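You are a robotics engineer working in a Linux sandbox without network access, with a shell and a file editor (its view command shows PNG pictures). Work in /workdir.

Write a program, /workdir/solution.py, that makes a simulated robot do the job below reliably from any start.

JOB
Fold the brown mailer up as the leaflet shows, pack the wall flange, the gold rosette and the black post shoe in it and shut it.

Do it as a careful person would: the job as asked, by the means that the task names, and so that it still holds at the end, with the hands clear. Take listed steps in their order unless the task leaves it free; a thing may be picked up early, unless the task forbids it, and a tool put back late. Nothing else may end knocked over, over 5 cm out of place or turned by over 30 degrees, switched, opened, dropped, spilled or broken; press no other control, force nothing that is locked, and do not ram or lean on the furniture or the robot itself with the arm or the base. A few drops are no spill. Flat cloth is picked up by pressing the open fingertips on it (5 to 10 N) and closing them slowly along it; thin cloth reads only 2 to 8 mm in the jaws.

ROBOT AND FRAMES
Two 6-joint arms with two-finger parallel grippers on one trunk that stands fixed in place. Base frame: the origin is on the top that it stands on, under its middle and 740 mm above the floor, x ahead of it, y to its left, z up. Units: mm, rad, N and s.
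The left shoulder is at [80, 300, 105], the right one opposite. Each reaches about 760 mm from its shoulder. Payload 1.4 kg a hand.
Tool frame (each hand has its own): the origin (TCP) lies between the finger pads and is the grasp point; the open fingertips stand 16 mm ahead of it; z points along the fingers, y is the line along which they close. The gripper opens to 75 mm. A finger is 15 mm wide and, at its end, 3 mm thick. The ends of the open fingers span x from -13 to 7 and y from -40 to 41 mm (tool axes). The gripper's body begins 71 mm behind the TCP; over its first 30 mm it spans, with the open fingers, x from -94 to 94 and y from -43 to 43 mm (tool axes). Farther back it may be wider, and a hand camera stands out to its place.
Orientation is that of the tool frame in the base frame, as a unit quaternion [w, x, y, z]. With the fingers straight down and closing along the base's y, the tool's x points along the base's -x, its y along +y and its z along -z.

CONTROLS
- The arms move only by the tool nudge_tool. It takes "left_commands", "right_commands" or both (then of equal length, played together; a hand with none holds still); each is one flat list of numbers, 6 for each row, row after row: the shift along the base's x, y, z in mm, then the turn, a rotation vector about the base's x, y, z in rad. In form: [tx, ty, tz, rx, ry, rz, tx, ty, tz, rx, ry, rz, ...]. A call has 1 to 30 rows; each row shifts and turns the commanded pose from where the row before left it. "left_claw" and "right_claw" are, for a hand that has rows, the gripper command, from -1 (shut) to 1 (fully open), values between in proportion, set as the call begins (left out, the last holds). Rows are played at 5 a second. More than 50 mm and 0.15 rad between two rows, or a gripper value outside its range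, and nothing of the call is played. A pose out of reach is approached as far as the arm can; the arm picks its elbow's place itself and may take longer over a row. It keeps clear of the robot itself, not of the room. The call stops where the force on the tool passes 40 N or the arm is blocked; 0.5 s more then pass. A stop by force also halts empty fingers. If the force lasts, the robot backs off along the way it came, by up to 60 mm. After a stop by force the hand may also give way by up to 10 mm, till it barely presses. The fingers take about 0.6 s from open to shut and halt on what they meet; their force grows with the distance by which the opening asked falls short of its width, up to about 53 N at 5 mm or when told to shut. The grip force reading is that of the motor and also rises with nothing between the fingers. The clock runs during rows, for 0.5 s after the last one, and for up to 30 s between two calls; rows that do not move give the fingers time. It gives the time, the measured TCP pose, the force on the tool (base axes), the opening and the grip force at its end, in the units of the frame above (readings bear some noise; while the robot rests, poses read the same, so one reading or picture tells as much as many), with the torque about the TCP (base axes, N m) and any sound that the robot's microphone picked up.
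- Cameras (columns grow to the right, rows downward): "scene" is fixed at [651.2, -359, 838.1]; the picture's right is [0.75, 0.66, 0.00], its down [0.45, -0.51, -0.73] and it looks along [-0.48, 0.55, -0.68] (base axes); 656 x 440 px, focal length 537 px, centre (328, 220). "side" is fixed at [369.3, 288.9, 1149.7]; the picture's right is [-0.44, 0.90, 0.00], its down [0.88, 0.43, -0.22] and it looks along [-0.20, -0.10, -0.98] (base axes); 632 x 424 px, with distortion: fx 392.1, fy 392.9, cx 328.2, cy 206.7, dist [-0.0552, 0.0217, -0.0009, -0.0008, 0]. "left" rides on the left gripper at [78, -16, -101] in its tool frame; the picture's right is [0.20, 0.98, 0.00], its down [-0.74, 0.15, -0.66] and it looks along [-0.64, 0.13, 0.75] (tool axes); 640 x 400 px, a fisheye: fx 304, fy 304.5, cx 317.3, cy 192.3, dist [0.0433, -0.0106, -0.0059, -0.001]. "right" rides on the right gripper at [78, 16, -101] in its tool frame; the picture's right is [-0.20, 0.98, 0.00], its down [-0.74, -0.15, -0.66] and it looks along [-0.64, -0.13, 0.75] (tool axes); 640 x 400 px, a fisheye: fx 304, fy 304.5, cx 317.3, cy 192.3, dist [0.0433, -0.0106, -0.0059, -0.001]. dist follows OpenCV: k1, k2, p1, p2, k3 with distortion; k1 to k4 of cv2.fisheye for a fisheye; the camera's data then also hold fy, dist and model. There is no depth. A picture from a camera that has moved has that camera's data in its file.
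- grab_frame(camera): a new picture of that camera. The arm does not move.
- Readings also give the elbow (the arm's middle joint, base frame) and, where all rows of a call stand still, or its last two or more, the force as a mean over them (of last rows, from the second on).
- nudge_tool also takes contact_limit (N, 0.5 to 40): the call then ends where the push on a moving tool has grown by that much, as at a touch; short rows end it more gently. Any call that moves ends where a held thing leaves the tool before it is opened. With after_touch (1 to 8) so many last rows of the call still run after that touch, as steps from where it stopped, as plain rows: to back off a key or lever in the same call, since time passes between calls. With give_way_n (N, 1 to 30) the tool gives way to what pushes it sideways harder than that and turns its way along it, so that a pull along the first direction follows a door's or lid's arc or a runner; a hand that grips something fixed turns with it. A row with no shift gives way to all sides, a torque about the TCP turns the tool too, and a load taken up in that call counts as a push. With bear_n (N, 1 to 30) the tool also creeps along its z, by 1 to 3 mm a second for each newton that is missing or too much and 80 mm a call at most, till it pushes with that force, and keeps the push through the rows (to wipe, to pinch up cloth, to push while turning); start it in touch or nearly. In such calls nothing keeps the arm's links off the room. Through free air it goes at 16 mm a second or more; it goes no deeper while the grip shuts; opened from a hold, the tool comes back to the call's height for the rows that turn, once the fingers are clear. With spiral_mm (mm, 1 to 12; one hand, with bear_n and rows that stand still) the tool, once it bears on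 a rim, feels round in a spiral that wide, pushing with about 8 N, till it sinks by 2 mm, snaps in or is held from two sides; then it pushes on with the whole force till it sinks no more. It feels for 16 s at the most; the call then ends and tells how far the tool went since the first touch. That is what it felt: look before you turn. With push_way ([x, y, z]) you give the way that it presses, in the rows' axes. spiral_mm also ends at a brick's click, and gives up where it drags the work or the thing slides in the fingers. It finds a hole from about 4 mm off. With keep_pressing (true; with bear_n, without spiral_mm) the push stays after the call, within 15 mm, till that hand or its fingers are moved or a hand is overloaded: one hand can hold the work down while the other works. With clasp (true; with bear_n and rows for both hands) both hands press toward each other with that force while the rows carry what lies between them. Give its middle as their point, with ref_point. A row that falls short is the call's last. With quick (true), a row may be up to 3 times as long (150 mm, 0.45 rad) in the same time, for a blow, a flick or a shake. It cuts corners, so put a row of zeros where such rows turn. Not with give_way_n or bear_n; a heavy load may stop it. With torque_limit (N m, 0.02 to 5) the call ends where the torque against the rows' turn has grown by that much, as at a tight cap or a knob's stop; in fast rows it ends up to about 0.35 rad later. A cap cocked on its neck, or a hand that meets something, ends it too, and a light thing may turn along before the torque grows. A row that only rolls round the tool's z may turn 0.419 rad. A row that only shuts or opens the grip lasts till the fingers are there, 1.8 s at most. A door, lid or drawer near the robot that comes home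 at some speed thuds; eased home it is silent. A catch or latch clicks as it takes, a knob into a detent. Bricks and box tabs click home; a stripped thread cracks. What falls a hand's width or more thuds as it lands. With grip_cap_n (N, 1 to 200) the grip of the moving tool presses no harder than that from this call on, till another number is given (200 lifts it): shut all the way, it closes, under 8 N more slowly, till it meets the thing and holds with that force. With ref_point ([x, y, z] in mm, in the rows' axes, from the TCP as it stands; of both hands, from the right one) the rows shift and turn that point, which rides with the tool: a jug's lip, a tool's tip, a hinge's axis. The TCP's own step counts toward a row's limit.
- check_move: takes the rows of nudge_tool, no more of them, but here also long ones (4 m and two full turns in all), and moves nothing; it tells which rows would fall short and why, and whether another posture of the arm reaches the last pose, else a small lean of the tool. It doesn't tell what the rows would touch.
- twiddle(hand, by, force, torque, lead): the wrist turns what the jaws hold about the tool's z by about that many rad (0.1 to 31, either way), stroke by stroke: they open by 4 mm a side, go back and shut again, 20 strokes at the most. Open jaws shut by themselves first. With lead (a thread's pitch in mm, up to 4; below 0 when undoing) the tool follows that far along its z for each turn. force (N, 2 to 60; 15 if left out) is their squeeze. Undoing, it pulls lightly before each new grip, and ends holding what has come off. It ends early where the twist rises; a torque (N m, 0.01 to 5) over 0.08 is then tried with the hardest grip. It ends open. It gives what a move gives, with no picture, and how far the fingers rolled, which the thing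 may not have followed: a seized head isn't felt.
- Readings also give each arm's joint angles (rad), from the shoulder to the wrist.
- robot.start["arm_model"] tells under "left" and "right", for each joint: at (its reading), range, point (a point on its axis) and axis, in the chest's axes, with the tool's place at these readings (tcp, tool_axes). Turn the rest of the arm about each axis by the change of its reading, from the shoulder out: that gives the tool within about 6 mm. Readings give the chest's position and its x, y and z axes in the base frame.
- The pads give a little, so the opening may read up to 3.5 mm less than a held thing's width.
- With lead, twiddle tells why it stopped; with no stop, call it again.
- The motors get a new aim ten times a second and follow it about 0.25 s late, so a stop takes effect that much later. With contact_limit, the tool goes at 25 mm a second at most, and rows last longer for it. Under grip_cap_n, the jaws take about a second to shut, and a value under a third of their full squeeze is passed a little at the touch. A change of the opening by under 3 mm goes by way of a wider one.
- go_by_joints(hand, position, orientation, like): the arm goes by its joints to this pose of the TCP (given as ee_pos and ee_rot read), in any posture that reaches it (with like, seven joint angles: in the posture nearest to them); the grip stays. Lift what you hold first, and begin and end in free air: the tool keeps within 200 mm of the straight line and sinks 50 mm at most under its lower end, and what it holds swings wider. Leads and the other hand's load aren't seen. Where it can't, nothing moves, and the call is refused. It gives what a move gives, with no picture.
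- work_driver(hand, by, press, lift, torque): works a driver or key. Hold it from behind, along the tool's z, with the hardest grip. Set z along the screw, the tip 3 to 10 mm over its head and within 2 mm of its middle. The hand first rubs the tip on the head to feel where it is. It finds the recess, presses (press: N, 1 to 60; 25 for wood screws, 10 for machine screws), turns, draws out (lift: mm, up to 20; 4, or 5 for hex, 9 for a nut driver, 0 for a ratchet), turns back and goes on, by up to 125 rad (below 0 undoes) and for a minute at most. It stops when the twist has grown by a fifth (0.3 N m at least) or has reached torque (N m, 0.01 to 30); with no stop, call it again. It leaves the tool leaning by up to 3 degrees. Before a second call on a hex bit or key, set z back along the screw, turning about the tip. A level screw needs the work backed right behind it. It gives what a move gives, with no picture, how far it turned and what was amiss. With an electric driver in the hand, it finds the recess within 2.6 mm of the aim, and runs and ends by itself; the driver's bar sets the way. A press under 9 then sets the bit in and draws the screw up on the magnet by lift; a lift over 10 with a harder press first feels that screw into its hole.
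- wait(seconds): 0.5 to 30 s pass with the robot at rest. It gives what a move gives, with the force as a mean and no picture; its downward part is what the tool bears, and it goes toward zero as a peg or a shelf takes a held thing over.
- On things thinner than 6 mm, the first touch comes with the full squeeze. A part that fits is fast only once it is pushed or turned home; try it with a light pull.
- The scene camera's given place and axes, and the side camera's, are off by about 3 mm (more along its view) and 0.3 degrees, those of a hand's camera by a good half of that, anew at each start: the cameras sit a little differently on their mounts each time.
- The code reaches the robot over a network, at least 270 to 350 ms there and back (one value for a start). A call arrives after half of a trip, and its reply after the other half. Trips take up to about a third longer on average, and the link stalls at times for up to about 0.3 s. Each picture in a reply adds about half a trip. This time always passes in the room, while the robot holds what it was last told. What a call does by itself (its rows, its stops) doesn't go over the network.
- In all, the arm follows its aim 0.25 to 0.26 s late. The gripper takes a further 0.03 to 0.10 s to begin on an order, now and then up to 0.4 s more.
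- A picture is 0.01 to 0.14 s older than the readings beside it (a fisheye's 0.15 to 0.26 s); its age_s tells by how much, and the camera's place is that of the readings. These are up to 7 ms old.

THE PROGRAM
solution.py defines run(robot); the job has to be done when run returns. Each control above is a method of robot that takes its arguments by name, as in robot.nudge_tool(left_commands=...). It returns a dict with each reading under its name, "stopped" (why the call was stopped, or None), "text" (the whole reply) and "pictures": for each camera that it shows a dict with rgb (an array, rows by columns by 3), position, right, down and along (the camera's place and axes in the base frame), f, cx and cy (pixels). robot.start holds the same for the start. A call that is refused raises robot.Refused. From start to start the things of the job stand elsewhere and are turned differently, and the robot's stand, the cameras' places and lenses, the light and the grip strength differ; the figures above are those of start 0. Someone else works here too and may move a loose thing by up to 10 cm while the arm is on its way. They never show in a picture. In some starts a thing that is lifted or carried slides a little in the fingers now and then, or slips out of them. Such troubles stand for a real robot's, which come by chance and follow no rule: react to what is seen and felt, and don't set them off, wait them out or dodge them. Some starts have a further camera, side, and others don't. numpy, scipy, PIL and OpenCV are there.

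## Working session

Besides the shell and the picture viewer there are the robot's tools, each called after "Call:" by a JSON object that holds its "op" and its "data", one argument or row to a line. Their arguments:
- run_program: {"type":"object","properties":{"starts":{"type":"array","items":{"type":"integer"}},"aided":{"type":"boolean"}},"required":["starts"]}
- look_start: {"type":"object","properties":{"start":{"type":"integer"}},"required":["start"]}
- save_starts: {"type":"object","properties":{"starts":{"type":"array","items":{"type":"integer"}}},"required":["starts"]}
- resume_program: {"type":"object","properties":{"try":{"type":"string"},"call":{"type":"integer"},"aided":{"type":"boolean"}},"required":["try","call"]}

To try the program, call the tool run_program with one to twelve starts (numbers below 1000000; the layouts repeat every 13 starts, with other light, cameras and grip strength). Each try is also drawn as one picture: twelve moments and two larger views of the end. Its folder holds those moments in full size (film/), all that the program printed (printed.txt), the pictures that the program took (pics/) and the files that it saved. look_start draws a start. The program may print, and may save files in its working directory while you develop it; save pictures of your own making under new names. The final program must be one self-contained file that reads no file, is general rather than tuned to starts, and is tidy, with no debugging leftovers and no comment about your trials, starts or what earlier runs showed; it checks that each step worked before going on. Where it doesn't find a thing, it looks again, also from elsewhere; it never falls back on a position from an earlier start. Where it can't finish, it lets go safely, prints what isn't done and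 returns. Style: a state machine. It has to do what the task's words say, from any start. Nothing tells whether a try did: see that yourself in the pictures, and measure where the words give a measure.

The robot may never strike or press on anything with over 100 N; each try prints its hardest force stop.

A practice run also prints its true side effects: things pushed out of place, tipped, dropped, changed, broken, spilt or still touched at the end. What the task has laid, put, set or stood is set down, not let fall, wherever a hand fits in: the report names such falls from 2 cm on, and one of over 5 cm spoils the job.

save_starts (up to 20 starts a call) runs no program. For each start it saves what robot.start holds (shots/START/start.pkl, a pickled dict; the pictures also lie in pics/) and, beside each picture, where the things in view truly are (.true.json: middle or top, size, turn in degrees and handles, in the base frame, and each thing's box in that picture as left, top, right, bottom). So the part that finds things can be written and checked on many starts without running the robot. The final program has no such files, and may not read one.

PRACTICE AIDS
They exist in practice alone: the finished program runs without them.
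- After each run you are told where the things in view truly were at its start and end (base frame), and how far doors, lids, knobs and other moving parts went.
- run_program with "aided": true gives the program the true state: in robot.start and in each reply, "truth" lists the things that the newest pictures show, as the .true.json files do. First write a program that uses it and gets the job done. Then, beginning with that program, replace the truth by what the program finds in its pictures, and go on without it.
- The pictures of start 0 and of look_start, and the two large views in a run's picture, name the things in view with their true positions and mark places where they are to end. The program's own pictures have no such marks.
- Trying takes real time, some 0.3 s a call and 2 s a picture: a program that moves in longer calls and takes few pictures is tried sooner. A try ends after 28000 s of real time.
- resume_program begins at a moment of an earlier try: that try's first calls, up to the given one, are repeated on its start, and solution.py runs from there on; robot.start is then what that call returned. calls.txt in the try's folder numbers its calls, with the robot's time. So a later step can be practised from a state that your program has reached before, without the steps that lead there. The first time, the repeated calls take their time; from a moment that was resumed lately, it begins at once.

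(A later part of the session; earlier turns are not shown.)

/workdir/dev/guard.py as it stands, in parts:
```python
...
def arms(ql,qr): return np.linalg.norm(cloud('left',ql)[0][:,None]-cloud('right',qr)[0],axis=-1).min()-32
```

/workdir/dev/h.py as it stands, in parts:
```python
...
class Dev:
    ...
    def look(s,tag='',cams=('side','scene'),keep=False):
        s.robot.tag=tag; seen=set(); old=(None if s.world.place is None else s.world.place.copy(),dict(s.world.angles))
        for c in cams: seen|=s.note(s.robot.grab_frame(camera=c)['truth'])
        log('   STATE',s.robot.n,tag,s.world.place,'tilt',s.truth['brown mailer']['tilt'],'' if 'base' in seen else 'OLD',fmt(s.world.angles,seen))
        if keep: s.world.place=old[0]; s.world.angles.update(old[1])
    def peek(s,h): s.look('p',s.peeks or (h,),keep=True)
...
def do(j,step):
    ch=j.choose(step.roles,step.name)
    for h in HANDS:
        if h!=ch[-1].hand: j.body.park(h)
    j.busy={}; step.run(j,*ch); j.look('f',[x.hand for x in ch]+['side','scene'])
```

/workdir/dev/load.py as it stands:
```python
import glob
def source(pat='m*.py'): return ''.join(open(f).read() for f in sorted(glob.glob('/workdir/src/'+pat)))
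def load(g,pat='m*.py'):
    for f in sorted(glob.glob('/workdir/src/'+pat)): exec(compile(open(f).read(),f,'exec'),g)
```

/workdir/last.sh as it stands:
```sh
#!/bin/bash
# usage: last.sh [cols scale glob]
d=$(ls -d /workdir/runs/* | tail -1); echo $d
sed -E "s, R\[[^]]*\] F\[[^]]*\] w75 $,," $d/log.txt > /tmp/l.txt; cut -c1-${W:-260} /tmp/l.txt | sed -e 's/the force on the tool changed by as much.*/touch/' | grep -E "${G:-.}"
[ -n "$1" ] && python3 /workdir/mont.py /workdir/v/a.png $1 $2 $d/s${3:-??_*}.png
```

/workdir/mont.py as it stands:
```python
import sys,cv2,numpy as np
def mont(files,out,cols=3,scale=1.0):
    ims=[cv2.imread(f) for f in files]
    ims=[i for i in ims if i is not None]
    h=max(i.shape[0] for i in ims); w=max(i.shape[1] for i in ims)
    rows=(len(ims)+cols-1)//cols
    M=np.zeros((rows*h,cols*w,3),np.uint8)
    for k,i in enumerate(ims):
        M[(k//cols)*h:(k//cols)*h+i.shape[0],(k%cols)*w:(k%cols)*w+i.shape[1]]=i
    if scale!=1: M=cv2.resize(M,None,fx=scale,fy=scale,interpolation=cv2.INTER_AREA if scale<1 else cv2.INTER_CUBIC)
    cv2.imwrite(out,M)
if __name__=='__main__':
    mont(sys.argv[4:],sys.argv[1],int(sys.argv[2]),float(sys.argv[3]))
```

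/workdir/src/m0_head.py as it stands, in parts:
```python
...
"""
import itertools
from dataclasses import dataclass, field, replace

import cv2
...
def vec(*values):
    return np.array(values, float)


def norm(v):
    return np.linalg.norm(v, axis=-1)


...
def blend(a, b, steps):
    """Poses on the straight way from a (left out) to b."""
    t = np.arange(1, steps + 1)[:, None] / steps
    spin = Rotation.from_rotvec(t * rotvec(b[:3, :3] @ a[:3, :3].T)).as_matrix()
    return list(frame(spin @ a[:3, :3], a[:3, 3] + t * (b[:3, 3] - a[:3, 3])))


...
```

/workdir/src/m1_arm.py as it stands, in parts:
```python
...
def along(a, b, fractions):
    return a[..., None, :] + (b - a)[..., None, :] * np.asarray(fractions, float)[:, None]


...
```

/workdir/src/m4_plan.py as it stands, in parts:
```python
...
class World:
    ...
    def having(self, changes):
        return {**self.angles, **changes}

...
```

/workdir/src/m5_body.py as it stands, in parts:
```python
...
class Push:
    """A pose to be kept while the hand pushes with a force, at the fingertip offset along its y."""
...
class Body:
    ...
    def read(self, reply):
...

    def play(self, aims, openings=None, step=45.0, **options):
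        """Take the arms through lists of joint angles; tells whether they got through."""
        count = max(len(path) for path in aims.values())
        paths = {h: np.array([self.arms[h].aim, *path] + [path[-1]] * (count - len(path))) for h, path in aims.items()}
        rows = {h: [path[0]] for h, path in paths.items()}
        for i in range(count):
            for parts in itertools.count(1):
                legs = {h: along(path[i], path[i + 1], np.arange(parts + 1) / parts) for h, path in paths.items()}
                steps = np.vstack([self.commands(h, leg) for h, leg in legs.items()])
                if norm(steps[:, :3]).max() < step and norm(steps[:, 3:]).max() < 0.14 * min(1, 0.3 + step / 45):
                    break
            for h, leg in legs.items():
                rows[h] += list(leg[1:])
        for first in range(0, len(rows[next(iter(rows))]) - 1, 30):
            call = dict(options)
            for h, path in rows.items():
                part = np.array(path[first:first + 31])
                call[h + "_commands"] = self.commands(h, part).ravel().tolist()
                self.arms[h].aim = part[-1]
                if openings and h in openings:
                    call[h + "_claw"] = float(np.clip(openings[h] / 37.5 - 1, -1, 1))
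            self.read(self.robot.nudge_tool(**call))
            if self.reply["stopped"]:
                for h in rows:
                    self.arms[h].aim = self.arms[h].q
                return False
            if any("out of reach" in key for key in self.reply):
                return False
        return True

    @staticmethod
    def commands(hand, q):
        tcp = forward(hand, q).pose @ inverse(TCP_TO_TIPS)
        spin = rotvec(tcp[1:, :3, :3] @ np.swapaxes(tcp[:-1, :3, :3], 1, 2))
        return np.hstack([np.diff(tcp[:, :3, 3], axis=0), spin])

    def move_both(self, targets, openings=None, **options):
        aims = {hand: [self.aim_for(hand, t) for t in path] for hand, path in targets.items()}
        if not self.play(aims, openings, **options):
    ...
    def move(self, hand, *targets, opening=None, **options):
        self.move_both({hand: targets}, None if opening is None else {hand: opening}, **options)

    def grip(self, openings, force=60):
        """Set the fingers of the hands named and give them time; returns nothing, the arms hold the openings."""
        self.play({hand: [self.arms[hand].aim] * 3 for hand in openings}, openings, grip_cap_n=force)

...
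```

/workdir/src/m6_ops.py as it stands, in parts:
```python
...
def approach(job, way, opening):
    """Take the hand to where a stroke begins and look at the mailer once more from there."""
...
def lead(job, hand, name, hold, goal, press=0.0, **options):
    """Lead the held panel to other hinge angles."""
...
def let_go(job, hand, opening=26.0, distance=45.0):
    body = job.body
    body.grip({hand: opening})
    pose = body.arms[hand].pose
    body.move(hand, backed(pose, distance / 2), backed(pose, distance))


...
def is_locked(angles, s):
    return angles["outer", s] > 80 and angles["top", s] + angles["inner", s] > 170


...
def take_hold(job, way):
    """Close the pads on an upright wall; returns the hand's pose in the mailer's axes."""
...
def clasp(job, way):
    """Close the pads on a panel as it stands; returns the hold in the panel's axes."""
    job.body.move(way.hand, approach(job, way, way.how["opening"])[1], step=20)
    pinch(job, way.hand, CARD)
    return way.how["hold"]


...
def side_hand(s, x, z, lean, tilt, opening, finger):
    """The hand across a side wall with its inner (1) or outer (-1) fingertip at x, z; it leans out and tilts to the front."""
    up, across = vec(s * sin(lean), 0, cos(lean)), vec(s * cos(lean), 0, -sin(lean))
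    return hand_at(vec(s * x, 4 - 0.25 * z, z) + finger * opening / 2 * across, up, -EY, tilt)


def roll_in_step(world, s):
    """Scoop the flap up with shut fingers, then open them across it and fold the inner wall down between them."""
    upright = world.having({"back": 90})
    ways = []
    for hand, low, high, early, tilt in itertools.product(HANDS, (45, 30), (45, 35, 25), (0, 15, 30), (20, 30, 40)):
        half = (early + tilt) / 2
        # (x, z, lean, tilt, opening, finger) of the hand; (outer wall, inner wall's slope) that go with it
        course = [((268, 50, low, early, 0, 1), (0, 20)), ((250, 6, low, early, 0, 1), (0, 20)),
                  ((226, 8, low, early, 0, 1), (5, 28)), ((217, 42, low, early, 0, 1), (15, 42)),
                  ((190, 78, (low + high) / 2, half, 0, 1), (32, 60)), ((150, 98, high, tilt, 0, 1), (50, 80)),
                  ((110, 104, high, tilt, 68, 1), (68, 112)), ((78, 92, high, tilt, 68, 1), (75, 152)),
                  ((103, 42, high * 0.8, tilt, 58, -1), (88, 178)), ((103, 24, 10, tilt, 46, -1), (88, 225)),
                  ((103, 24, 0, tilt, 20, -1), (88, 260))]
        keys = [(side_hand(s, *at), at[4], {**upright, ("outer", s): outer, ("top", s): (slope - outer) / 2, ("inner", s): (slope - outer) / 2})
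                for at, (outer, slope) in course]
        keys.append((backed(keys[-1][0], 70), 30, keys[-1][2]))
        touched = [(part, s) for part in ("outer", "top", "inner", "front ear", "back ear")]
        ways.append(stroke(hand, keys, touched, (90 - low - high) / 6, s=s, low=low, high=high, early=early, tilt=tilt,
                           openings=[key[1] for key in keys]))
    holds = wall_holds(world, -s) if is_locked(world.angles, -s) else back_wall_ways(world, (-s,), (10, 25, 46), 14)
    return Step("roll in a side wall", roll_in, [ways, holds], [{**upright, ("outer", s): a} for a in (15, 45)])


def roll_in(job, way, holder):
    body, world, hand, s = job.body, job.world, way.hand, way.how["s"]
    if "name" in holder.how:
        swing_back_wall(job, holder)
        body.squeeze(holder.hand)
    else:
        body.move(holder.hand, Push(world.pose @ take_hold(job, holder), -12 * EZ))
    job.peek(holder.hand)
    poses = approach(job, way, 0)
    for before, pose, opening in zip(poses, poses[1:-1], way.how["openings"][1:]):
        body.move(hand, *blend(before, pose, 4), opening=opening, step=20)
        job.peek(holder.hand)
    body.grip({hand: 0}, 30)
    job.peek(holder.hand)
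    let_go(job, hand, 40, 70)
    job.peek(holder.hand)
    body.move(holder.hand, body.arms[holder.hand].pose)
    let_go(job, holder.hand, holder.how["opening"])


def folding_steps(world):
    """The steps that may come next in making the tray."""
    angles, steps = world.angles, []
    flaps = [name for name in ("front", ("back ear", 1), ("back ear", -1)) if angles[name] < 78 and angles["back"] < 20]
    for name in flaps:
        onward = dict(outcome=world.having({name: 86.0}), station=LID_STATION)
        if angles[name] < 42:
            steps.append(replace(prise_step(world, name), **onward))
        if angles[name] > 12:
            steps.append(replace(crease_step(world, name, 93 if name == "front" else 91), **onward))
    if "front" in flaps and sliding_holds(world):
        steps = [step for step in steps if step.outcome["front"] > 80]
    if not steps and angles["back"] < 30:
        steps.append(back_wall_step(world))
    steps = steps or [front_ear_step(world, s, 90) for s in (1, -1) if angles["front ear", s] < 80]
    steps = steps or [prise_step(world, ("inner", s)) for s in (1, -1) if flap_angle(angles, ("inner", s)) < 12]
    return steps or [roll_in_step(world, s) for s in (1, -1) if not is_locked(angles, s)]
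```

Call:
{"op": "resume_program", "data": {
  "try": "045_start12",
  "call": 273,
  "aided": true
}}

```text
start 12: the program ran to its end; ended at 1155 s after 234 calls; force stops 0; side effects: none; picture: runs/046_start12/film.png
truly, at the start (base frame, mm): brown mailer middle [132.0, -75.0, 2.0], turned -97.0 degrees; wall flange middle [171.0, -455.0, 24.0], turned -122.0 degrees; brown mailer inside top [136.0, -76.0, 3.0], turned -97.0 degrees; gold rosette middle [243.0, -500.0, 24.0], turned -122.0 degrees; black post shoe middle [315.0, -545.0, 23.0], turned -122.0 degrees; order board middle [243.0, -500.0, 8.0], turned -122.0 degrees; brown mailer left lid wing middle [326.0, 16.0, 2.0], turned to 0.0 degrees (shut 90.0, open 0.0); brown mailer left inner wall middle [157.0, 134.0, 2.0], turned to 0.0 degrees (shut 90.0, open 0.0); brown mailer left back ear middle [236.0, 33.0, 2.0], turned to 0.0 degrees (shut 90.0, open 0.0); brown mailer left wall top middle [152.0, 96.0, 2.0], turned to 0.0 degrees (shut 90.0, open 0.0); brown mailer left outer wall middle [148.0, 58.0, 2.0], turned to -0.0 degrees (shut 90.0, open 0.0); brown mailer right inner wall middle [108.0, -285.0, 2.0], turned to 0.0 degrees (shut 90.0, open 0.0); brown mailer right wall top middle [112.0, -247.0, 2.0], turned to 0.0 degrees (shut 90.0, open 0.0); brown mailer lid middle [314.0, -97.0, 2.0], turned to -0.0 degrees (shut 90.0, open 0.0); brown mailer tuck flap middle [400.0, -107.0, 2.0], turned to -0.0 degrees (shut 90.0, open 0.0); leaflet middle [540.0, -106.0, 133.0], turned -89.0 degrees
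truly, at the end (base frame, mm): brown mailer middle [228.0, 55.0, 2.0], turned -91.0 degrees; wall flange middle [171.0, -455.0, 24.0], turned -122.0 degrees; brown mailer inside top [232.0, 55.0, 3.0], turned -91.0 degrees; gold rosette middle [243.0, -500.0, 24.0], turned -122.0 degrees; black post shoe middle [315.0, -545.0, 23.0], turned -122.0 degrees; brown mailer right front ear middle [189.0, -40.0, 40.0], turned to 87.9 degrees (shut 90.0, open 0.0); brown mailer front wall middle [165.0, 56.0, 36.0], turned to 78.3 degrees (shut 90.0, open 0.0); brown mailer right outer wall middle [227.0, -79.0, 2.0], turned to 0.1 degrees (shut 90.0, open 0.0); brown mailer right back ear middle [293.0, -41.0, 43.0], turned to 89.3 degrees (shut 90.0, open 0.0); brown mailer right wall top middle [226.0, -118.0, 2.0], turned to -0.8 degrees (shut 90.0, open 0.0); order board middle [243.0, -500.0, 8.0], turned -122.0 degrees; brown mailer back wall middle [312.0, 54.0, 25.0], turned to 41.1 degrees (shut 90.0, open 0.0); brown mailer right inner wall middle [226.0, -155.0, 10.0], turned to 15.4 degrees (shut 90.0, open 0.0); brown mailer left back ear middle [295.0, 150.0, 43.0], turned to 88.5 degrees (shut 90.0, open 0.0); brown mailer left outer wall middle [230.0, 189.0, 2.0], turned to 0.2 degrees (shut 90.0, open 0.0); brown mailer right lid wing middle [379.0, -60.0, 84.0], turned to 0.5 degrees (shut 90.0, open 0.0)
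truly, parts that move: brown mailer left lid wing turns from 90 (shut) to 0 (open) degrees: 0 at the start, 0 to 0.6 on the way, 0.4 at the end; brown mailer left inner wall turns from 90 (shut) to 0 (open) degrees: 0 at the start, -0.1 to 33.5 on the way, 14 at the end; brown mailer left back ear turns from 90 (shut) to 0 (open) degrees: 0 at the start, 0 to 88.7 on the way, 88.5 at the end; brown mailer left wall top turns from 90 (shut) to 0 (open) degrees: 0 at the start, -0.8 to 3.5 on the way, -0.8 at the end; brown mailer left outer wall turns from 90 (shut) to 0 (open) degrees: -0 at the start, -0.1 to 1 on the way, 0.2 at the end; brown mailer right inner wall turns from 90 (shut) to 0 (open) degrees: 0 at the start, 0 to 35.4 on the way, 15.4 at the end; brown mailer right wall top turns from 90 (shut) to 0 (open) degrees: 0 at the start, -0.8 to 1.4 on the way, -0.8 at the end; brown mailer lid turns from 90 (shut) to 0 (open) degrees: -0 at the start, -1 to 0.3 on the way, -0.9 at the end
```

```bash
cd /workdir; G='STATE [0-9]* [fpms]|WAY|MOVE|SETB|STOP' W=170 ./last.sh; grep -E ' w[0-9]\.[0-9] g' runs/046_start12/log.txt | awk '{printf "%s%s %s %s; ", $1,$2,$(NF-1),$NF}'; tail -1 runs/046_start12/calls.txt
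```

```text
/workdir/runs/046_start12
   STATE 13 moved [221.  -1. -90.] tilt 0  front=86 back=45 RFe=-13 RBe=89 LFe=-13 LBe=81
   MOVE fold in a front ear to [203.  -1. -54.] 16.9 8s
   STATE 25 moved [203.   0. -54.] tilt 0  front=85 back=44 RFe=-13 RBe=89 LFe=-13 LBe=81
   WAY fold in a front ear 20.4 right m17 RFe last=95 [128. -68.  40.] | left m19  [-135.    0.    3.] 7s
   STATE 48 f [204.   0. -54.] tilt 0  front=85 back=44? RFe=54 RBe=89 LFe=-12 LBe=81
   MOVE fold in a front ear to [222. 264. 258.] 15.9 10s
   STATE 60 moved [ 224.  262. -102.] tilt 0  front=84 back=44? RFe=23 RBe=89 LFe=-12? LBe=81
   MOVE fold in a front ear to [224.  31. -78.] 16.6 10s
   STATE 71 moved [225.  32. -78.] tilt 0  front=82 back=40 RFe=23 RBe=89 LFe=-12 LBe=81
   WAY fold in a front ear 20.5 right m17 RFe last=95 [126. -48.  42.] | left m20  [-135.    0.    3.] 13s
   STATE 95 f [225.  32. -78.] tilt 0  front=82 back=40? RFe=53 RBe=89 LFe=-12 LBe=81
   MOVE fold in a front ear to [207.  32. 234.] 16.8 10s
   STATE 107 moved [ 207.   32. -125.] tilt 0  front=80 back=40 RFe=53 RBe=89 LFe=-12 LBe=81
   WAY fold in a front ear 20.3 left m17 LFe last=95 [-128.  -70.   39.] | right m18  [135.   0.   3.] 14s
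   STATE 132 f [ 207.   31. -125.] tilt 0  front=80 back=40? RFe=53 RBe=89 LFe=53 LBe=81
   WAY fold in a front ear 14.4 left m10 LFe last=151 [-115.  -36.   45.] | right m18  [135.   0.   3.] 20s
   STATE 156 f [ 207.   31. -125.] tilt 0  front=80 back=40? RFe=53 RBe=89 LFe=88 LBe=81
   MOVE fold in a front ear to [ 225.   -2. -101.] 10.2 6s
   STATE 168 moved [ 226.    2. -100.] tilt 0  front=79 back=41 RFe=53 RBe=89 LFe=88 LBe=81
   WAY fold in a front ear 14.1 right m10 RFe last=151 [115. -37.  45.] | left m25  [-135.    0.    3.] 6s
   STATE 191 f [ 226.    2. -100.] tilt 0  front=79 back=41? RFe=88 RBe=89 LFe=88 LBe=81
   WAY prise up the inner 19.5 left m17 Li roll=34 [-212.    0.    3.] 6s
   STATE 206 f [ 226.    1. -100.] tilt 0  front=79 back=41 RFe=88 RBe=89? LFe=87 LBe=89 Li=14
   WAY prise up the inner 19.0 right m17 Ri roll=34 [212.   0.   3.] 4s
   STATE 222 f [ 226.    1. -100.] tilt 0  front=79 back=41 RFe=88 RBe=90 Ri=15 LFe=87 LBe=88 Li=14?
   STATE 234 moved [228.  55. -91.] tilt 0  front=78 back=41 RFe=88 RBe=89 Ri=15 LFe=87 LBe=88 Li=14?
7R w2.9 g22; 8R w2.8 g35; 9R w2.8 g34; 19L w2.9 g24; 20L w2.5 g35; 21L w2.7 g34; 35R w2.6 g20; 36R w2.6 g20; 37R w6.6 g0; 38R w1.8 g57; 39R w1.8 g56; 41R w1.8 g57; 54R w3.2 g13; 55R w2.8 g34; 56R w2.8 g35; 65R w2.5 g19; 66R w2.4 g34; 67R w2.4 g34; 82R w2.5 g19; 83R w2.5 g18; 84R w6.9 g0; 85R w2.3 g57; 86R w2.3 g57; 88R w2.3 g57; 101L w2.6 g25; 102L w2.6 g35; 103L w2.6 g34; 119L w2.3 g22; 120L w2.3 g22; 121L w7.0 g0; 122L w2.5 g57; 123L w2.5 g57; 125L w2.5 g56; 143L w2.8 g15; 144L w2.8 g14; 145L w7.1 g0; 146L w1.9 g57; 147L w1.9 g57; 149L w1.9 g57; 162L w2.6 g22; 163L w2.6 g34; 164L w2.6 g35; 178R w2.8 g12; 179R w2.8 g12; 180R w7.5 g0; 181R w2.0 g57; 182R w2.0 g57; 184R w2.0 g57; 228L w2.8 g16; 229L w2.7 g35; 230L w2.7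 g35; 507 1154.4 s grab_frame
```

```bash
cd /workdir; sed -i 's/def grip(self, openings, force=200)/def grip(self, openings, force=60)/; s/def squeeze(self, hand, force=200)/def squeeze(self, hand, force=60)/' src/m5_body.py; sed -i 's/grip_cap_n=200/grip_cap_n=60/g; s/def pinch(job, hand, thickness, force=200)/def pinch(job, hand, thickness, force=60)/' src/m6_ops.py
sed -i "s/    def peek(s,h): s.look('p',(h,'scene'),keep=True)/    def peek(s,h): s.look('p',s.peeks or (h,),keep=True)\n    peeks=None/" dev/h.py
cat > solution.py <<'E'
import sys; sys.path.insert(0,'/workdir/dev')
from h import *
@guarded
def run(j):
    j.look('a',('side','scene','left')); j.peeks=('side',)
    j.world.angles.update({('inner',1):15,('inner',-1):14,('front ear',-1):87})
    do(j,roll_in_step(j.world,1))
E
```

```text
(no output)
```

Call:
{"op": "resume_program", "data": {
  "try": "046_start12",
  "call": 507,
  "aided": true
}}

```text
start 12: the program ran to its end; ended at 1220 s after 49 calls; force stops 0; side effects: fittings box left front ear is still touched; fittings box right inner is still touched; picture: runs/047_start12/film.png
truly, at the start (base frame, mm): brown mailer middle [132.0, -75.0, 2.0], turned -97.0 degrees; wall flange middle [171.0, -455.0, 24.0], turned -122.0 degrees; brown mailer inside top [136.0, -76.0, 3.0], turned -97.0 degrees; gold rosette middle [243.0, -500.0, 24.0], turned -122.0 degrees; black post shoe middle [315.0, -545.0, 23.0], turned -122.0 degrees; order board middle [243.0, -500.0, 8.0], turned -122.0 degrees; brown mailer left lid wing middle [326.0, 16.0, 2.0], turned to 0.0 degrees (shut 90.0, open 0.0); brown mailer left inner wall middle [157.0, 134.0, 2.0], turned to 0.0 degrees (shut 90.0, open 0.0); brown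 mailer left back ear middle [236.0, 33.0, 2.0], turned to 0.0 degrees (shut 90.0, open 0.0); brown mailer left wall top middle [152.0, 96.0, 2.0], turned to 0.0 degrees (shut 90.0, open 0.0); brown mailer left outer wall middle [148.0, 58.0, 2.0], turned to -0.0 degrees (shut 90.0, open 0.0); brown mailer right inner wall middle [108.0, -285.0, 2.0], turned to 0.0 degrees (shut 90.0, open 0.0); brown mailer right wall top middle [112.0, -247.0, 2.0], turned to 0.0 degrees (shut 90.0, open 0.0); brown mailer lid middle [314.0, -97.0, 2.0], turned to -0.0 degrees (shut 90.0, open 0.0); brown mailer tuck flap middle [400.0, -107.0, 2.0], turned to -0.0 degrees (shut 90.0, open 0.0); leaflet middle [540.0, -106.0, 133.0], turned -89.0 degrees
truly, at the end (base frame, mm): brown mailer middle [228.0, 87.0, 2.0], turned -90.0 degrees; wall flange middle [171.0, -455.0, 24.0], turned -122.0 degrees; brown mailer inside top [232.0, 87.0, 3.0], turned -90.0 degrees; gold rosette middle [243.0, -500.0, 24.0], turned -122.0 degrees; black post shoe middle [315.0, -545.0, 23.0], turned -122.0 degrees; brown mailer left front ear middle [185.0, 178.0, 41.0], turned to 97.6 degrees (shut 90.0, open 0.0); brown mailer right inner wall middle [229.0, -55.0, 100.0], turned to 31.2 degrees (shut 90.0, open 0.0); brown mailer right wall top middle [229.0, -55.0, 62.0], turned to 7.3 degrees (shut 90.0, open 0.0); brown mailer left outer wall middle [227.0, 221.0, 2.0], turned to 0.0 degrees (shut 90.0, open 0.0); brown mailer front wall middle [162.0, 87.0, 35.0], turned to 73.7 degrees (shut 90.0, open 0.0); brown mailer left back ear middle [292.0, 183.0, 43.0], turned to 88.4 degrees (shut 90.0, open 0.0); brown mailer right front ear middle [186.0, -10.0, 41.0], turned to 86.8 degrees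 (shut 90.0, open 0.0); brown mailer right outer wall middle [228.0, -32.0, 30.0], turned to 54.0 degrees (shut 90.0, open 0.0); brown mailer left wall top middle [227.0, 260.0, 2.0], turned to -0.5 degrees (shut 90.0, open 0.0); brown mailer back wall middle [310.0, 87.0, 26.0], turned to 43.1 degrees (shut 90.0, open 0.0); brown mailer left inner wall middle [227.0, 297.0, 10.0], turned to 15.0 degrees (shut 90.0, open 0.0)
truly, parts that move: brown mailer left lid wing turns from 90 (shut) to 0 (open) degrees: 0 at the start, 0 to 0.6 on the way, 0.4 at the end; brown mailer left inner wall turns from 90 (shut) to 0 (open) degrees: 0 at the start, -0.1 to 35.1 on the way, 15 at the end; brown mailer left back ear turns from 90 (shut) to 0 (open) degrees: 0 at the start, 0 to 100.2 on the way, 88.4 at the end; brown mailer left wall top turns from 90 (shut) to 0 (open) degrees: 0 at the start, -0.6 to 3.3 on the way, -0.5 at the end; brown mailer left outer wall turns from 90 (shut) to 0 (open) degrees: -0 at the start, -0.1 to 0.3 on the way, 0 at the end; brown mailer right inner wall turns from 90 (shut) to 0 (open) degrees: 0 at the start, 0 to 39.9 on the way, 31.2 at the end; brown mailer right wall top turns from 90 (shut) to 0 (open) degrees: 0 at the start, -2.2 to 12.7 on the way, 7.3 at the end; brown mailer lid turns from 90 (shut) to 0 (open) degrees: -0 at the start, -0.8 to -0 on the way, -0.7 at the end
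```

```bash
cd /workdir; W=190 ./last.sh
```

```text
/workdir/runs/047_start12
   STATE 3 a [229.  53. -91.] tilt 0  front=78 back=41 RFe=87 RBe=89 Ri=15 LFe=88 LBe=88
   WAY roll in a side wall [12.9] [('right', 17.1, {'s': 1.0, 'low': 30.0, 'high': 45.0, 'early': 0.0, 'tilt': 30.0}, array([250. ,   2.5,   6. ])), ('left', 12.2, {'opening': 24.0, 'lean': 
4 L (-106,61,100.3)(-82,61,100.0) up(0.01,-0.11,0.99) F(1,1,1) w23.7 g0 
   STATE 5 c [229.  53. -91.] tilt 0  front=78 back=41 RFe=87? RBe=89? Ri=15? LFe=88 LBe=88 Li=15
7 L (-106,67,54.4)(-82,68,54.2) up(0.01,-0.11,0.99) F(-1,-1,-1) w23.7 g0 
8 L (-95,67,53.0)(-93,67,53.0) up(0.00,-0.11,0.99) F(1,0,2) w2.5 g17 
9 L (-95,67,53.0)(-93,67,53.0) up(0.01,-0.11,0.99) F(-0,-0,1) w2.0 g57 
10 L (-95,24,45.2)(-93,24,45.2) up(-0.01,-0.78,0.63) F(-1,-3,10) w2.0 g57 
11 L (-95,24,44.5)(-93,24,44.5) up(-0.01,-0.78,0.62) F(-1,-2,10) w2.3 g20 
12 L (-95,17,36.8)(-93,16,36.7) up(-0.01,-0.76,0.64) F(1,1,15) w2.3 g16 
13 L (-94,16,36.8)(-92,16,36.8) up(-0.01,-0.77,0.64) F(-0,1,16) w2.0 g58 
   STATE 14 p [231.  51. -90.] tilt 0  front=78 back=92 RFe=87? RBe=89 Ri=15? LFe=88 LBe=88 Li=15
15 R (270,-8,51.5)(270,-8,51.4) up(0.50,-0.00,0.87) F(0,1,1) w0.2 g42 
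   STATE 16 c [231.  51. -90.] tilt 0  front=78 back=92 RFe=87? RBe=89? Ri=15 LFe=88 LBe=88 Li=15
18 R (249,2,8.4)(249,2,8.3) up(0.50,-0.01,0.86) F(0,-1,1) w0.2 g42 
   STATE 19 p [231.  51. -90.] tilt 0  front=78 back=92 RFe=87? RBe=89? Ri=15 LFe=88 LBe=88 Li=15
20 R (243,2,3.8)(243,2,3.7) up(0.43,-0.01,0.90) F(7,-0,2) w0.2 g42 
   STATE 21 p [231.  51. -90.] tilt 0  front=78 back=92 RFe=87? RBe=89? Rt=-1 Ri=12 LFe=88 LBe=88 Li=15
22 R (228,0,37.1)(228,0,37.0) up(0.45,-0.03,0.89) F(3,-0,-0) w0.2 g42 
   STATE 23 p [231.  51. -90.] tilt 0  front=78 back=92 RFe=87? RBe=89? Rt=9 Ri=32 LFe=88 LBe=88 Li=15
24 R (193,-11,78.9)(193,-11,78.7) up(0.57,-0.28,0.77) F(2,1,1) w0.2 g42 
   STATE 25 p [230.  51. -90.] tilt 0  front=78 back=92 RFe=87? RBe=89? Ro=18 Rt=13 Ri=40 LFe=88 LBe=88 Li=15?
26 R (154,-20,95.0)(154,-20,94.8) up(0.59,-0.51,0.63) F(2,-2,-2) w0.2 g42 
   STATE 27 p [230.  51. -90.] tilt 0  front=78? back=92 RFe=87 RBe=89? Ro=49 Rt=8 Ri=31 LFe=88 LBe=89 Li=15?
28 R (133,-12,91.2)(185,-16,48.5) up(0.51,-0.55,0.66) F(18,-3,7) w67.3 g0 
   STATE 29 p [235.  65. -89.] tilt 0  front=78? back=92 RFe=87 RBe=89? Ro=63 Rt=-2 Ri=11 LFe=88 LBe=89 Li=15?
30 R (103,-18,69.5)(156,-22,28.2) up(0.51,-0.52,0.69) F(18,-2,5) w67.2 g0 
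   STATE 31 p [235.  86. -91.] tilt 0  front=78? back=92 RFe=87 RBe=89 Ro=63 Rt=-2 Ri=11 LFe=99 LBe=95 Li=15?
32 R (96,-21,46.6)(147,-23,21.2) up(0.38,-0.46,0.80) F(26,-5,8) w56.7 g0 
   STATE 33 p [236.  98. -90.] tilt 0  front=78? back=92 RFe=87 RBe=89 Ro=57 Rt=2 Ri=21 LFe=105 LBe=99 Li=15?
34 R (130,-10,20.9)(174,-13,23.3) up(-0.08,-0.48,0.87) F(21,-3,5) w43.8 g0 
   STATE 35 p [237. 101. -89.] tilt 0  front=79 back=92 RFe=87 RBe=89? Ro=52 Rt=6 Ri=29 LFe=105 LBe=100 Li=15?
36 R (156,-11,27.8)(175,-12,32.4) up(-0.23,-0.47,0.85) F(21,-2,5) w20.1 g0 
   STATE 37 p [237. 101. -89.] tilt 0  front=79 back=92 RFe=87 RBe=89? Ro=50 Rt=6 Ri=31 LFe=105 LBe=100 Li=15?
38 R (166,-12,29.7)(166,-12,29.7) up(-0.23,-0.47,0.85) F(18,-1,4) w0.1 g38 
   STATE 39 p [237. 101. -89.] tilt 0  front=79 back=92 RFe=87 RBe=89? Ro=49 Rt=7 Ri=32 LFe=105 LBe=100 Li=15?
40 R (145,-10,24.4)(183,-13,32.8) up(-0.23,-0.47,0.85) F(17,-2,4) w38.8 g0 
41 R (136,-43,86.0)(174,-46,96.4) up(-0.26,-0.47,0.84) F(1,1,-0) w40.1 g0 
   STATE 42 p [231.  81. -93.] tilt 0  front=78 back=91 RFe=87 RBe=89? Ro=59 Rt=6 Ri=28 LFe=102 LBe=97 Li=15?
43 L (-116,24,42.5)(-113,24,42.4) up(0.07,-0.80,0.59) F(-4,1,1) w2.6 g57 
44 L (-128,22,42.3)(-104,24,41.3) up(0.07,-0.80,0.59) F(-1,1,0) w24.0 g0 
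45 L (-126,-16,67.7)(-103,-15,66.5) up(0.08,-0.80,0.59) F(0,1,0) w24.0 g1 
   STATE 49 f [228.  87. -90.] tilt 0  front=74 back=43 RFe=87 RBe=89 Ro=54 Rt=7 Ri=31 LFe=98 LBe=88 Li=15
```

```bash
cd /workdir; python3 - <<'E'
import cv2,glob,numpy as np
ims=[cv2.resize(cv2.imread(glob.glob(f'runs/047_start12/s{n:03d}_*')[0])[130:300,170:400],None,fx=2.4,fy=2.4,interpolation=cv2.INTER_CUBIC) for n in (25,27,29,33)]
cv2.imwrite('v/a.png',np.vstack([np.hstack(ims[:2]),np.hstack(ims[2:])]))
E
```

```text
(no output)
```

View /workdir/v/a.png

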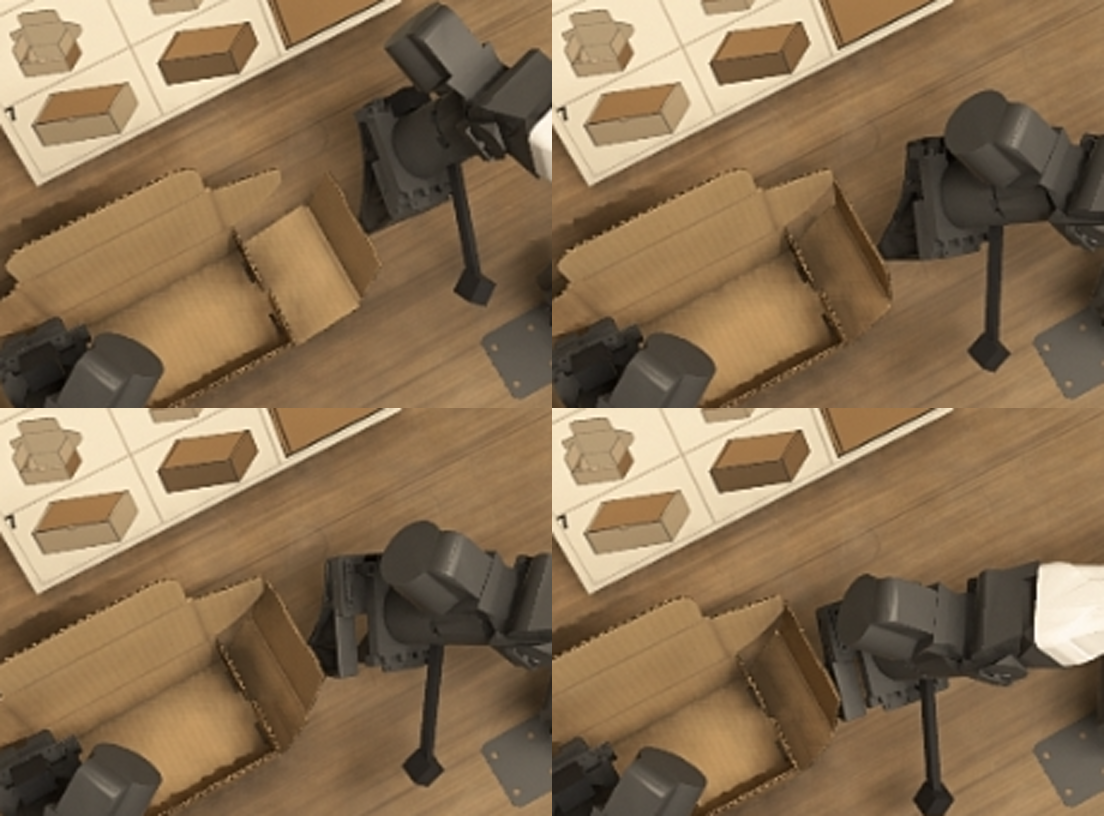

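```bash
cd /workdir; python3 - <<'E'
s=open('src/m6_ops.py').read()
a=s.index("def roll_in(job"); b=s.index("def folding_steps")
s=s[:a]+'''def roll_in(job, way, holder):
    body, world, hand, s = job.body, job.world, way.hand, way.how["s"]
    by_ear = "name" in holder.how
    if by_ear:
        lead(job, holder.hand, holder.how["name"], clasp(job, holder), {"back": 84}, press=3)
    else:
        body.move(holder.hand, Push(world.pose @ take_hold(job, holder), -12 * EZ))
    job.peek(holder.hand)
    poses = approach(job, way, 0)
    for i, (before, pose, opening) in enumerate(zip(poses, poses[1:-1], way.how["openings"][1:])):
        body.move(hand, *blend(before, pose, 4), opening=opening, step=20)
        if by_ear and i == 6:
            lead(job, holder.hand, holder.how["name"], holder.how["hold"], {"back": 90}, press=8)
        if i > 2: job.peek(holder.hand)
    body.grip({hand: 0}, 30)
    job.peek(holder.hand)
    let_go(job, hand, 40, 70)
    job.peek(holder.hand)
    body.move(holder.hand, body.arms[holder.hand].pose)
    let_go(job, holder.hand, holder.how["opening"])


'''+s[b:]
s=s.replace("(10, 25, 46), 14)","(90,), 8)")
open('src/m6_ops.py','w').write(s)
E
```

```text
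(no output)
```

Call:
{"op": "resume_program", "data": {
  "try": "046_start12",
  "call": 507,
  "aided": true
}}

```text
start 12: the program ran to its end; ended at 1203 s after 33 calls; force stops 0; side effects: fittings box left back ear is still touched; fittings box right side is still touched; fittings box right inner is still touched; fittings box right dust is still touched; picture: runs/048_start12/film.png
truly, at the start (base frame, mm): brown mailer middle [132.0, -75.0, 2.0], turned -97.0 degrees; wall flange middle [171.0, -455.0, 24.0], turned -122.0 degrees; brown mailer inside top [136.0, -76.0, 3.0], turned -97.0 degrees; gold rosette middle [243.0, -500.0, 24.0], turned -122.0 degrees; black post shoe middle [315.0, -545.0, 23.0], turned -122.0 degrees; order board middle [243.0, -500.0, 8.0], turned -122.0 degrees; brown mailer left lid wing middle [326.0, 16.0, 2.0], turned to 0.0 degrees (shut 90.0, open 0.0); brown mailer left inner wall middle [157.0, 134.0, 2.0], turned to 0.0 degrees (shut 90.0, open 0.0); brown mailer left back ear middle [236.0, 33.0, 2.0], turned to 0.0 degrees (shut 90.0, open 0.0); brown mailer left wall top middle [152.0, 96.0, 2.0], turned to 0.0 degrees (shut 90.0, open 0.0); brown mailer left outer wall middle [148.0, 58.0, 2.0], turned to -0.0 degrees (shut 90.0, open 0.0); brown mailer right inner wall middle [108.0, -285.0, 2.0], turned to 0.0 degrees (shut 90.0, open 0.0); brown mailer right wall top middle [112.0, -247.0, 2.0], turned to 0.0 degrees (shut 90.0, open 0.0); brown mailer lid middle [314.0, -97.0, 2.0], turned to -0.0 degrees (shut 90.0, open 0.0); brown mailer tuck flap middle [400.0, -107.0, 2.0], turned to -0.0 degrees (shut 90.0, open 0.0); leaflet middle [540.0, -106.0, 133.0], turned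 -89.0 degrees
truly, at the end (base frame, mm): brown mailer middle [252.0, 61.0, 3.0], turned -83.0 degrees; wall flange middle [171.0, -455.0, 24.0], turned -122.0 degrees; brown mailer inside top [256.0, 62.0, 4.0], turned -83.0 degrees; gold rosette middle [243.0, -500.0, 24.0], turned -122.0 degrees; black post shoe middle [315.0, -545.0, 23.0], turned -122.0 degrees; brown mailer right front ear middle [225.0, -38.0, 40.0], turned to 89.4 degrees (shut 90.0, open 0.0); brown mailer right inner wall middle [262.0, -23.0, 44.0], turned to 111.9 degrees (shut 90.0, open 0.0); brown mailer right wall top middle [262.0, -34.0, 76.0], turned to 53.2 degrees (shut 90.0, open 0.0); brown mailer left back ear middle [272.0, 162.0, 38.0], turned to 84.5 degrees (shut 90.0, open 0.0); brown mailer right outer wall middle [263.0, -37.0, 39.0], turned to 89.6 degrees (shut 90.0, open 0.0); brown mailer left front ear middle [202.0, 154.0, 40.0], turned to 82.9 degrees (shut 90.0, open 0.0); brown mailer right back ear middle [295.0, -30.0, 38.0], turned to 89.5 degrees (shut 90.0, open 0.0); brown mailer left outer wall middle [237.0, 194.0, 3.0], turned to 0.4 degrees (shut 90.0, open 0.0); brown mailer left wall top middle [232.0, 233.0, 3.0], turned to -0.6 degrees (shut 90.0, open 0.0); brown mailer left lid wing middle [302.0, 181.0, 129.0], turned to 0.4 degrees (shut 90.0, open 0.0); brown mailer right lid wing middle [305.0, -34.0, 132.0], turned to 58.1 degrees (shut 90.0, open 0.0)
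truly, parts that move: brown mailer left lid wing turns from 90 (shut) to 0 (open) degrees: 0 at the start, 0 to 0.4 on the way, 0.4 at the end; brown mailer left inner wall turns from 90 (shut) to 0 (open) degrees: 0 at the start, 0 to 15.1 on the way, 15 at the end; brown mailer left back ear turns from 90 (shut) to 0 (open) degrees: 0 at the start, 0 to 94.9 on the way, 84.5 at the end; brown mailer left wall top turns from 90 (shut) to 0 (open) degrees: 0 at the start, -0.6 to 0 on the way, -0.6 at the end; brown mailer left outer wall turns from 90 (shut) to 0 (open) degrees: -0 at the start, -0 to 0.5 on the way, 0.4 at the end; brown mailer right inner wall turns from 90 (shut) to 0 (open) degrees: 0 at the start, 0 to 111.9 on the way, 111.9 at the end; brown mailer right wall top turns from 90 (shut) to 0 (open) degrees: 0 at the start, -0.8 to 62.6 on the way, 53.2 at the end; brown mailer lid turns from 90 (shut) to 0 (open) degrees: -0 at the start, -0.8 to -0 on the way, -0.8 at the end
```

```bash
cd /workdir; W=190 ./last.sh | sed -E 's/ (RFe|RBe|LFe|LBe|Li|front)=[-0-9]+\?//g'
```

```text
/workdir/runs/048_start12
   STATE 3 a [229.  53. -91.] tilt 0  front=78 back=41 RFe=87 RBe=89 Ri=15 LBe=88
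   WAY roll in a side wall [11.6] [('right', 17.1, {'s': 1.0, 'low': 30.0, 'high': 45.0, 'early': 0.0, 'tilt': 30.0}, array([250. ,   2.5,   6. ])), ('left', 12.8, {'opening': 24.0, 'lean': 
4 L (-106,66,101.7)(-82,66,101.6) up(0.01,-0.01,1.00) F(1,1,0) w23.7 g0 
   STATE 5 c [229.  53. -91.] tilt 0  front=78 back=41 Ri=15? LFe=88 LBe=88 Li=15
7 L (-105,66,54.9)(-82,66,54.8) up(0.01,-0.01,1.00) F(-0,0,2) w23.7 g0 
8 L (-95,66,53.8)(-92,66,53.8) up(0.01,-0.00,1.00) F(-0,-0,0) w2.5 g17 
9 L (-94,66,53.8)(-93,66,53.8) up(0.01,-0.00,1.00) F(-0,0,1) w1.9 g57 
10 L (-96,28,47.9)(-94,28,47.9) up(-0.02,-0.68,0.73) F(0,0,5) w1.9 g57 
   STATE 11 p [232.  50. -90.] tilt 0  front=78 back=83 RBe=89 Ri=15? LFe=88 LBe=87 Li=15
12 R (269,-10,52.6)(269,-10,52.6) up(0.50,-0.01,0.87) F(1,1,0) w0.0 g44 
   STATE 13 c [232.  50. -90.] tilt 0  front=78 back=83 Ri=15 LFe=88 LBe=87 Li=15
15 R (249,2,9.5)(249,2,9.5) up(0.50,-0.01,0.86) F(-0,-0,1) w0.0 g43 
16 R (235,-2,7.4)(235,-2,7.4) up(0.47,0.00,0.88) F(4,-0,1) w0.0 g43 
17 R (224,-7,38.6)(224,-7,38.6) up(0.47,-0.02,0.88) F(1,1,-0) w0.0 g44 
18 R (192,-17,77.5)(192,-17,77.5) up(0.58,-0.26,0.77) F(2,2,1) w0.0 g43 
   STATE 19 p [229.  62. -94.] tilt 0  front=78 back=84 Ro=15 Rt=12 Ri=35 LFe=88 LBe=93 Li=15
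20 R (152,-21,98.6)(152,-21,98.6) up(0.60,-0.50,0.62) F(0,0,1) w0.0 g43 
   STATE 21 p [226.  64. -96.] tilt 0  back=84 RFe=87 Ro=39 Rt=11 Ri=36 LFe=88 LBe=95
22 R (108,-20,113.4)(155,-19,64.4) up(0.62,-0.51,0.59) F(2,0,2) w68.0 g0 
   STATE 23 p [225.  65. -96.] tilt 0  back=83? RFe=87 RBe=89 Ro=65 Rt=9 Ri=33 LFe=88 LBe=95
24 R (75,-17,103.2)(122,-16,53.8) up(0.63,-0.51,0.58) F(3,-1,0) w68.0 g0 
25 L (-102,24,43.2)(-100,24,43.2) up(-0.03,-0.75,0.66) F(-0,0,12) w1.8 g57 
   STATE 26 p [226.  64. -97.] tilt 0  back=90? RFe=89 RBe=90 Ro=90 Rt=6 Ri=28 LFe=87 LBe=95
27 R (52,-8,86.5)(98,-7,50.7) up(0.54,-0.50,0.68) F(3,-1,1) w58.0 g0 
   STATE 28 p [226.  64. -97.] tilt 0  back=90? RFe=92 RBe=90 Ro=90 Rt=43 Ri=40 LFe=87 LBe=95
29 R (64,10,47.6)(110,8,38.6) up(0.13,-0.55,0.83) F(8,-0,4) w46.7 g7 
   STATE 30 p [231.  65. -94.] tilt 0  back=90? RFe=89 RBe=89 Rw=6 Ro=89 Rt=61 Ri=96 LFe=85 LBe=93
31 R (69,20,47.7)(92,19,45.5) up(0.03,-0.59,0.80) F(2,-1,1) w23.0 g2 {'stopped': 'stopped in row 4 (right hand): the held thing left the tool; the commanded pose is now the measured one'}
STOP Setback('a move was stopped') [('h.py', 72), ('solution.py', 7), ('h.py', 123), ('m6_ops.py', 374), ('m5_body.py', 90), ('m5_body.py', 87)]
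   STATE 33 stop [252.  61. -84.] tilt 1  back=90? RFe=89 RBe=90 Rw=56 Ro=89 Rt=52 Ri=108 LFe=83 LBe=85
```

```bash
cd /workdir; cat > crop.py <<'E'
import cv2,glob,sys,numpy as np
# crop.py run x0 y0 w h scale cols n...
run,x,y,w,h,sc,cols=sys.argv[1],*map(int,sys.argv[2:6]),float(sys.argv[6]),int(sys.argv[7])
d=glob.glob(f'/workdir/runs/{run}_*')[0]
ims=[cv2.resize(cv2.imread(glob.glob(f'{d}/s{int(n):03d}_*')[0])[y:y+h,x:x+w],None,fx=sc,fy=sc,interpolation=cv2.INTER_CUBIC if sc>1 else cv2.INTER_AREA) for n in sys.argv[8:]]
H,W=max(i.shape[0] for i in ims),max(i.shape[1] for i in ims)
ims=[np.pad(i,((0,H-i.shape[0]),(0,W-i.shape[1]),(0,0))) for i in ims]
ims+=[ims[0]*0]*(-len(ims)%cols)
cv2.imwrite('/workdir/v/a.png',np.vstack([np.hstack(ims[i:i+cols]) for i in range(0,len(ims),cols)]))
E
python3 crop.py 048 170 130 200 170 2.4 2 26 28 30 32
```

```text
(no output)
```

View /workdir/v/a.png

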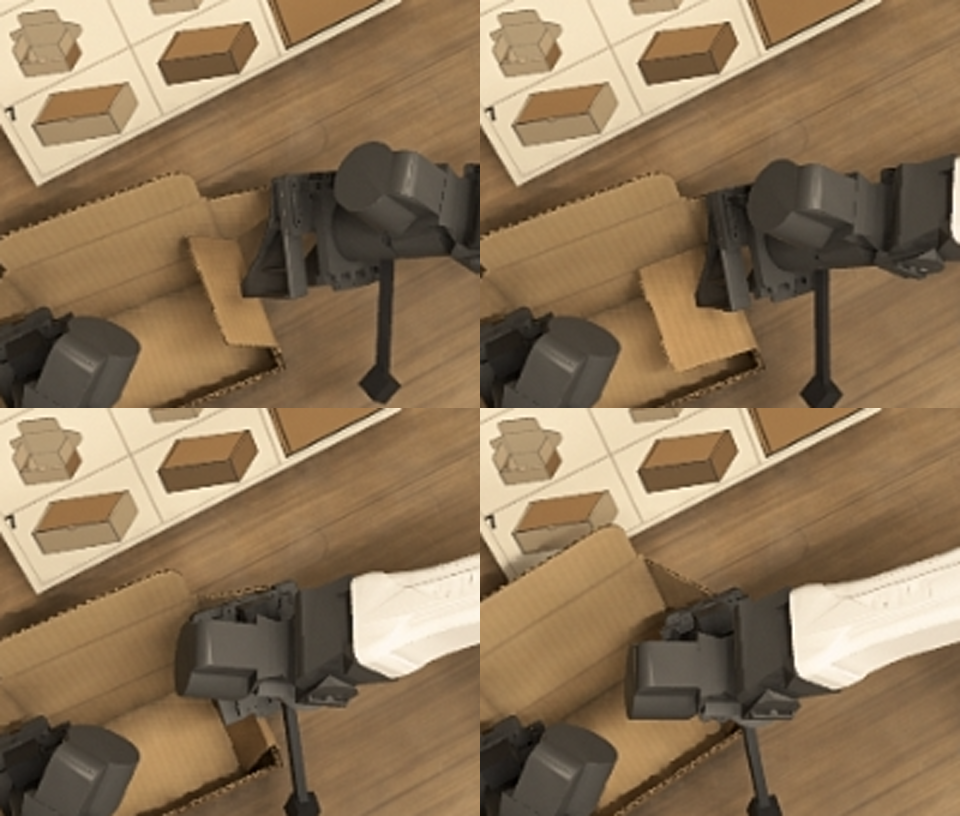

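```bash
cd /workdir; python3 - <<'E'
s=open('src/m6_ops.py').read()
s=s.replace("vec(s * x, 4 - 0.25 * z, z)","vec(s * x, -9, z)")
a=s.index("        course = [("); b=s.index("        keys = [(side_hand")
s=s[:a]+'''        course = [((268, 50, low, early, 0, 1), (0, 20)), ((252, 6, low, early, 0, 1), (0, 20)),
                  ((233, 7, low, early, 0, 1), (0, 20)), ((222, 42, low, early, 0, 1), (4, 42)),
                  ((199, 78, (low + high) / 2, half, 0, 1), (17, 62)), ((162, 99, high, tilt, 0, 1), (40, 86)),
                  ((118, 108, high, tilt, 68, 1), (66, 108)), ((82, 98, high, tilt, 68, 1), (89, 128)),
                  ((105, 46, high * 0.8, tilt, 60, -1), (89, 178)), ((104, 32, 10, tilt, 46, -1), (89, 235)),
                  ((103, 30, 0, tilt, 20, -1), (89, 260))]
'''+s[b:]
s=s.replace('''    upright = world.having({"back": 90})''','''    upright = world.having({"back": 90 if is_locked(world.angles, -s) else 84})''')
s=s.replace('{"back": 84}, press=3)','{"back": 82}, press=6)')
s=s.replace('''        if by_ear and i == 6:
            lead(job, holder.hand, holder.how["name"], holder.how["hold"], {"back": 90}, press=8)
        if i > 2: job.peek(holder.hand)
''','''        if i in (4, 7, 8, 9): job.peek(holder.hand)
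    if by_ear:
        lead(job, holder.hand, holder.how["name"], holder.how["hold"], {"back": 89}, press=8)
''')
open('src/m6_ops.py','w').write(s)
s=open('src/m5_body.py').read()
a=s.index("    def play("); b=s.index("    @staticmethod")
s=s[:a]+'''    def play(self, aims, openings=None, step=45.0, loaded=False, **options):
        """Take the arms through lists of joint angles; tells whether they got through.

        The controller also stops where something leaves the fingers; unless they are loaded, that is no reason to."""
        count = max(len(path) for path in aims.values())
        paths = {h: np.array([self.arms[h].aim, *path] + [path[-1]] * (count - len(path))) for h, path in aims.items()}
        rows = {h: [path[0]] for h, path in paths.items()}
        for i in range(count):
            for parts in itertools.count(1):
                legs = {h: along(path[i], path[i + 1], np.arange(parts + 1) / parts) for h, path in paths.items()}
                steps = np.vstack([self.commands(h, leg) for h, leg in legs.items()])
                if norm(steps[:, :3]).max() < step and norm(steps[:, 3:]).max() < 0.14 * min(1, 0.3 + step / 45):
                    break
            for h, leg in legs.items():
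                rows[h] += list(leg[1:])
        for first in range(0, len(rows[next(iter(rows))]) - 1, 30):
            call = dict(options)
            for h, path in rows.items():
                part = np.array(path[first:first + 31])
                call[h + "_commands"] = self.commands(h, part).ravel().tolist()
                self.arms[h].aim = part[-1]
                if openings and h in openings:
                    call[h + "_claw"] = float(np.clip(openings[h] / 37.5 - 1, -1, 1))
            self.read(self.robot.nudge_tool(**call))
            stopped = self.reply["stopped"]
            if stopped:
                for h in rows:
                    self.arms[h].aim = self.arms[h].q
                row = re.search(r"row (\\d+)", stopped)
                if loaded or "left the tool" not in stopped or not row:
                    return False
                rest = {h: path[min(first + int(row[1]), len(path) - 1):] for h, path in rows.items()}
                return self.play(rest, None, step, **options)
            if any("out of reach" in key for key in self.reply):
                return False
        return True

'''+s[b:]
open('src/m5_body.py','w').write(s)
s=open('src/m0_head.py').read()
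s=s.replace("import itertools\n","import itertools\nimport re\n")
open('src/m0_head.py','w').write(s)
E
cat > lg.sh <<'E'
W=${W:-170} /workdir/last.sh | sed -E 's/ [A-Za-z]+=[-0-9]+\?//g; s/ up\(([^)]*)\)/ u(\1)/; s/0\.([0-9][0-9])/.\1/g'; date
E
chmod +x lg.sh
```

```text
(no output)
```

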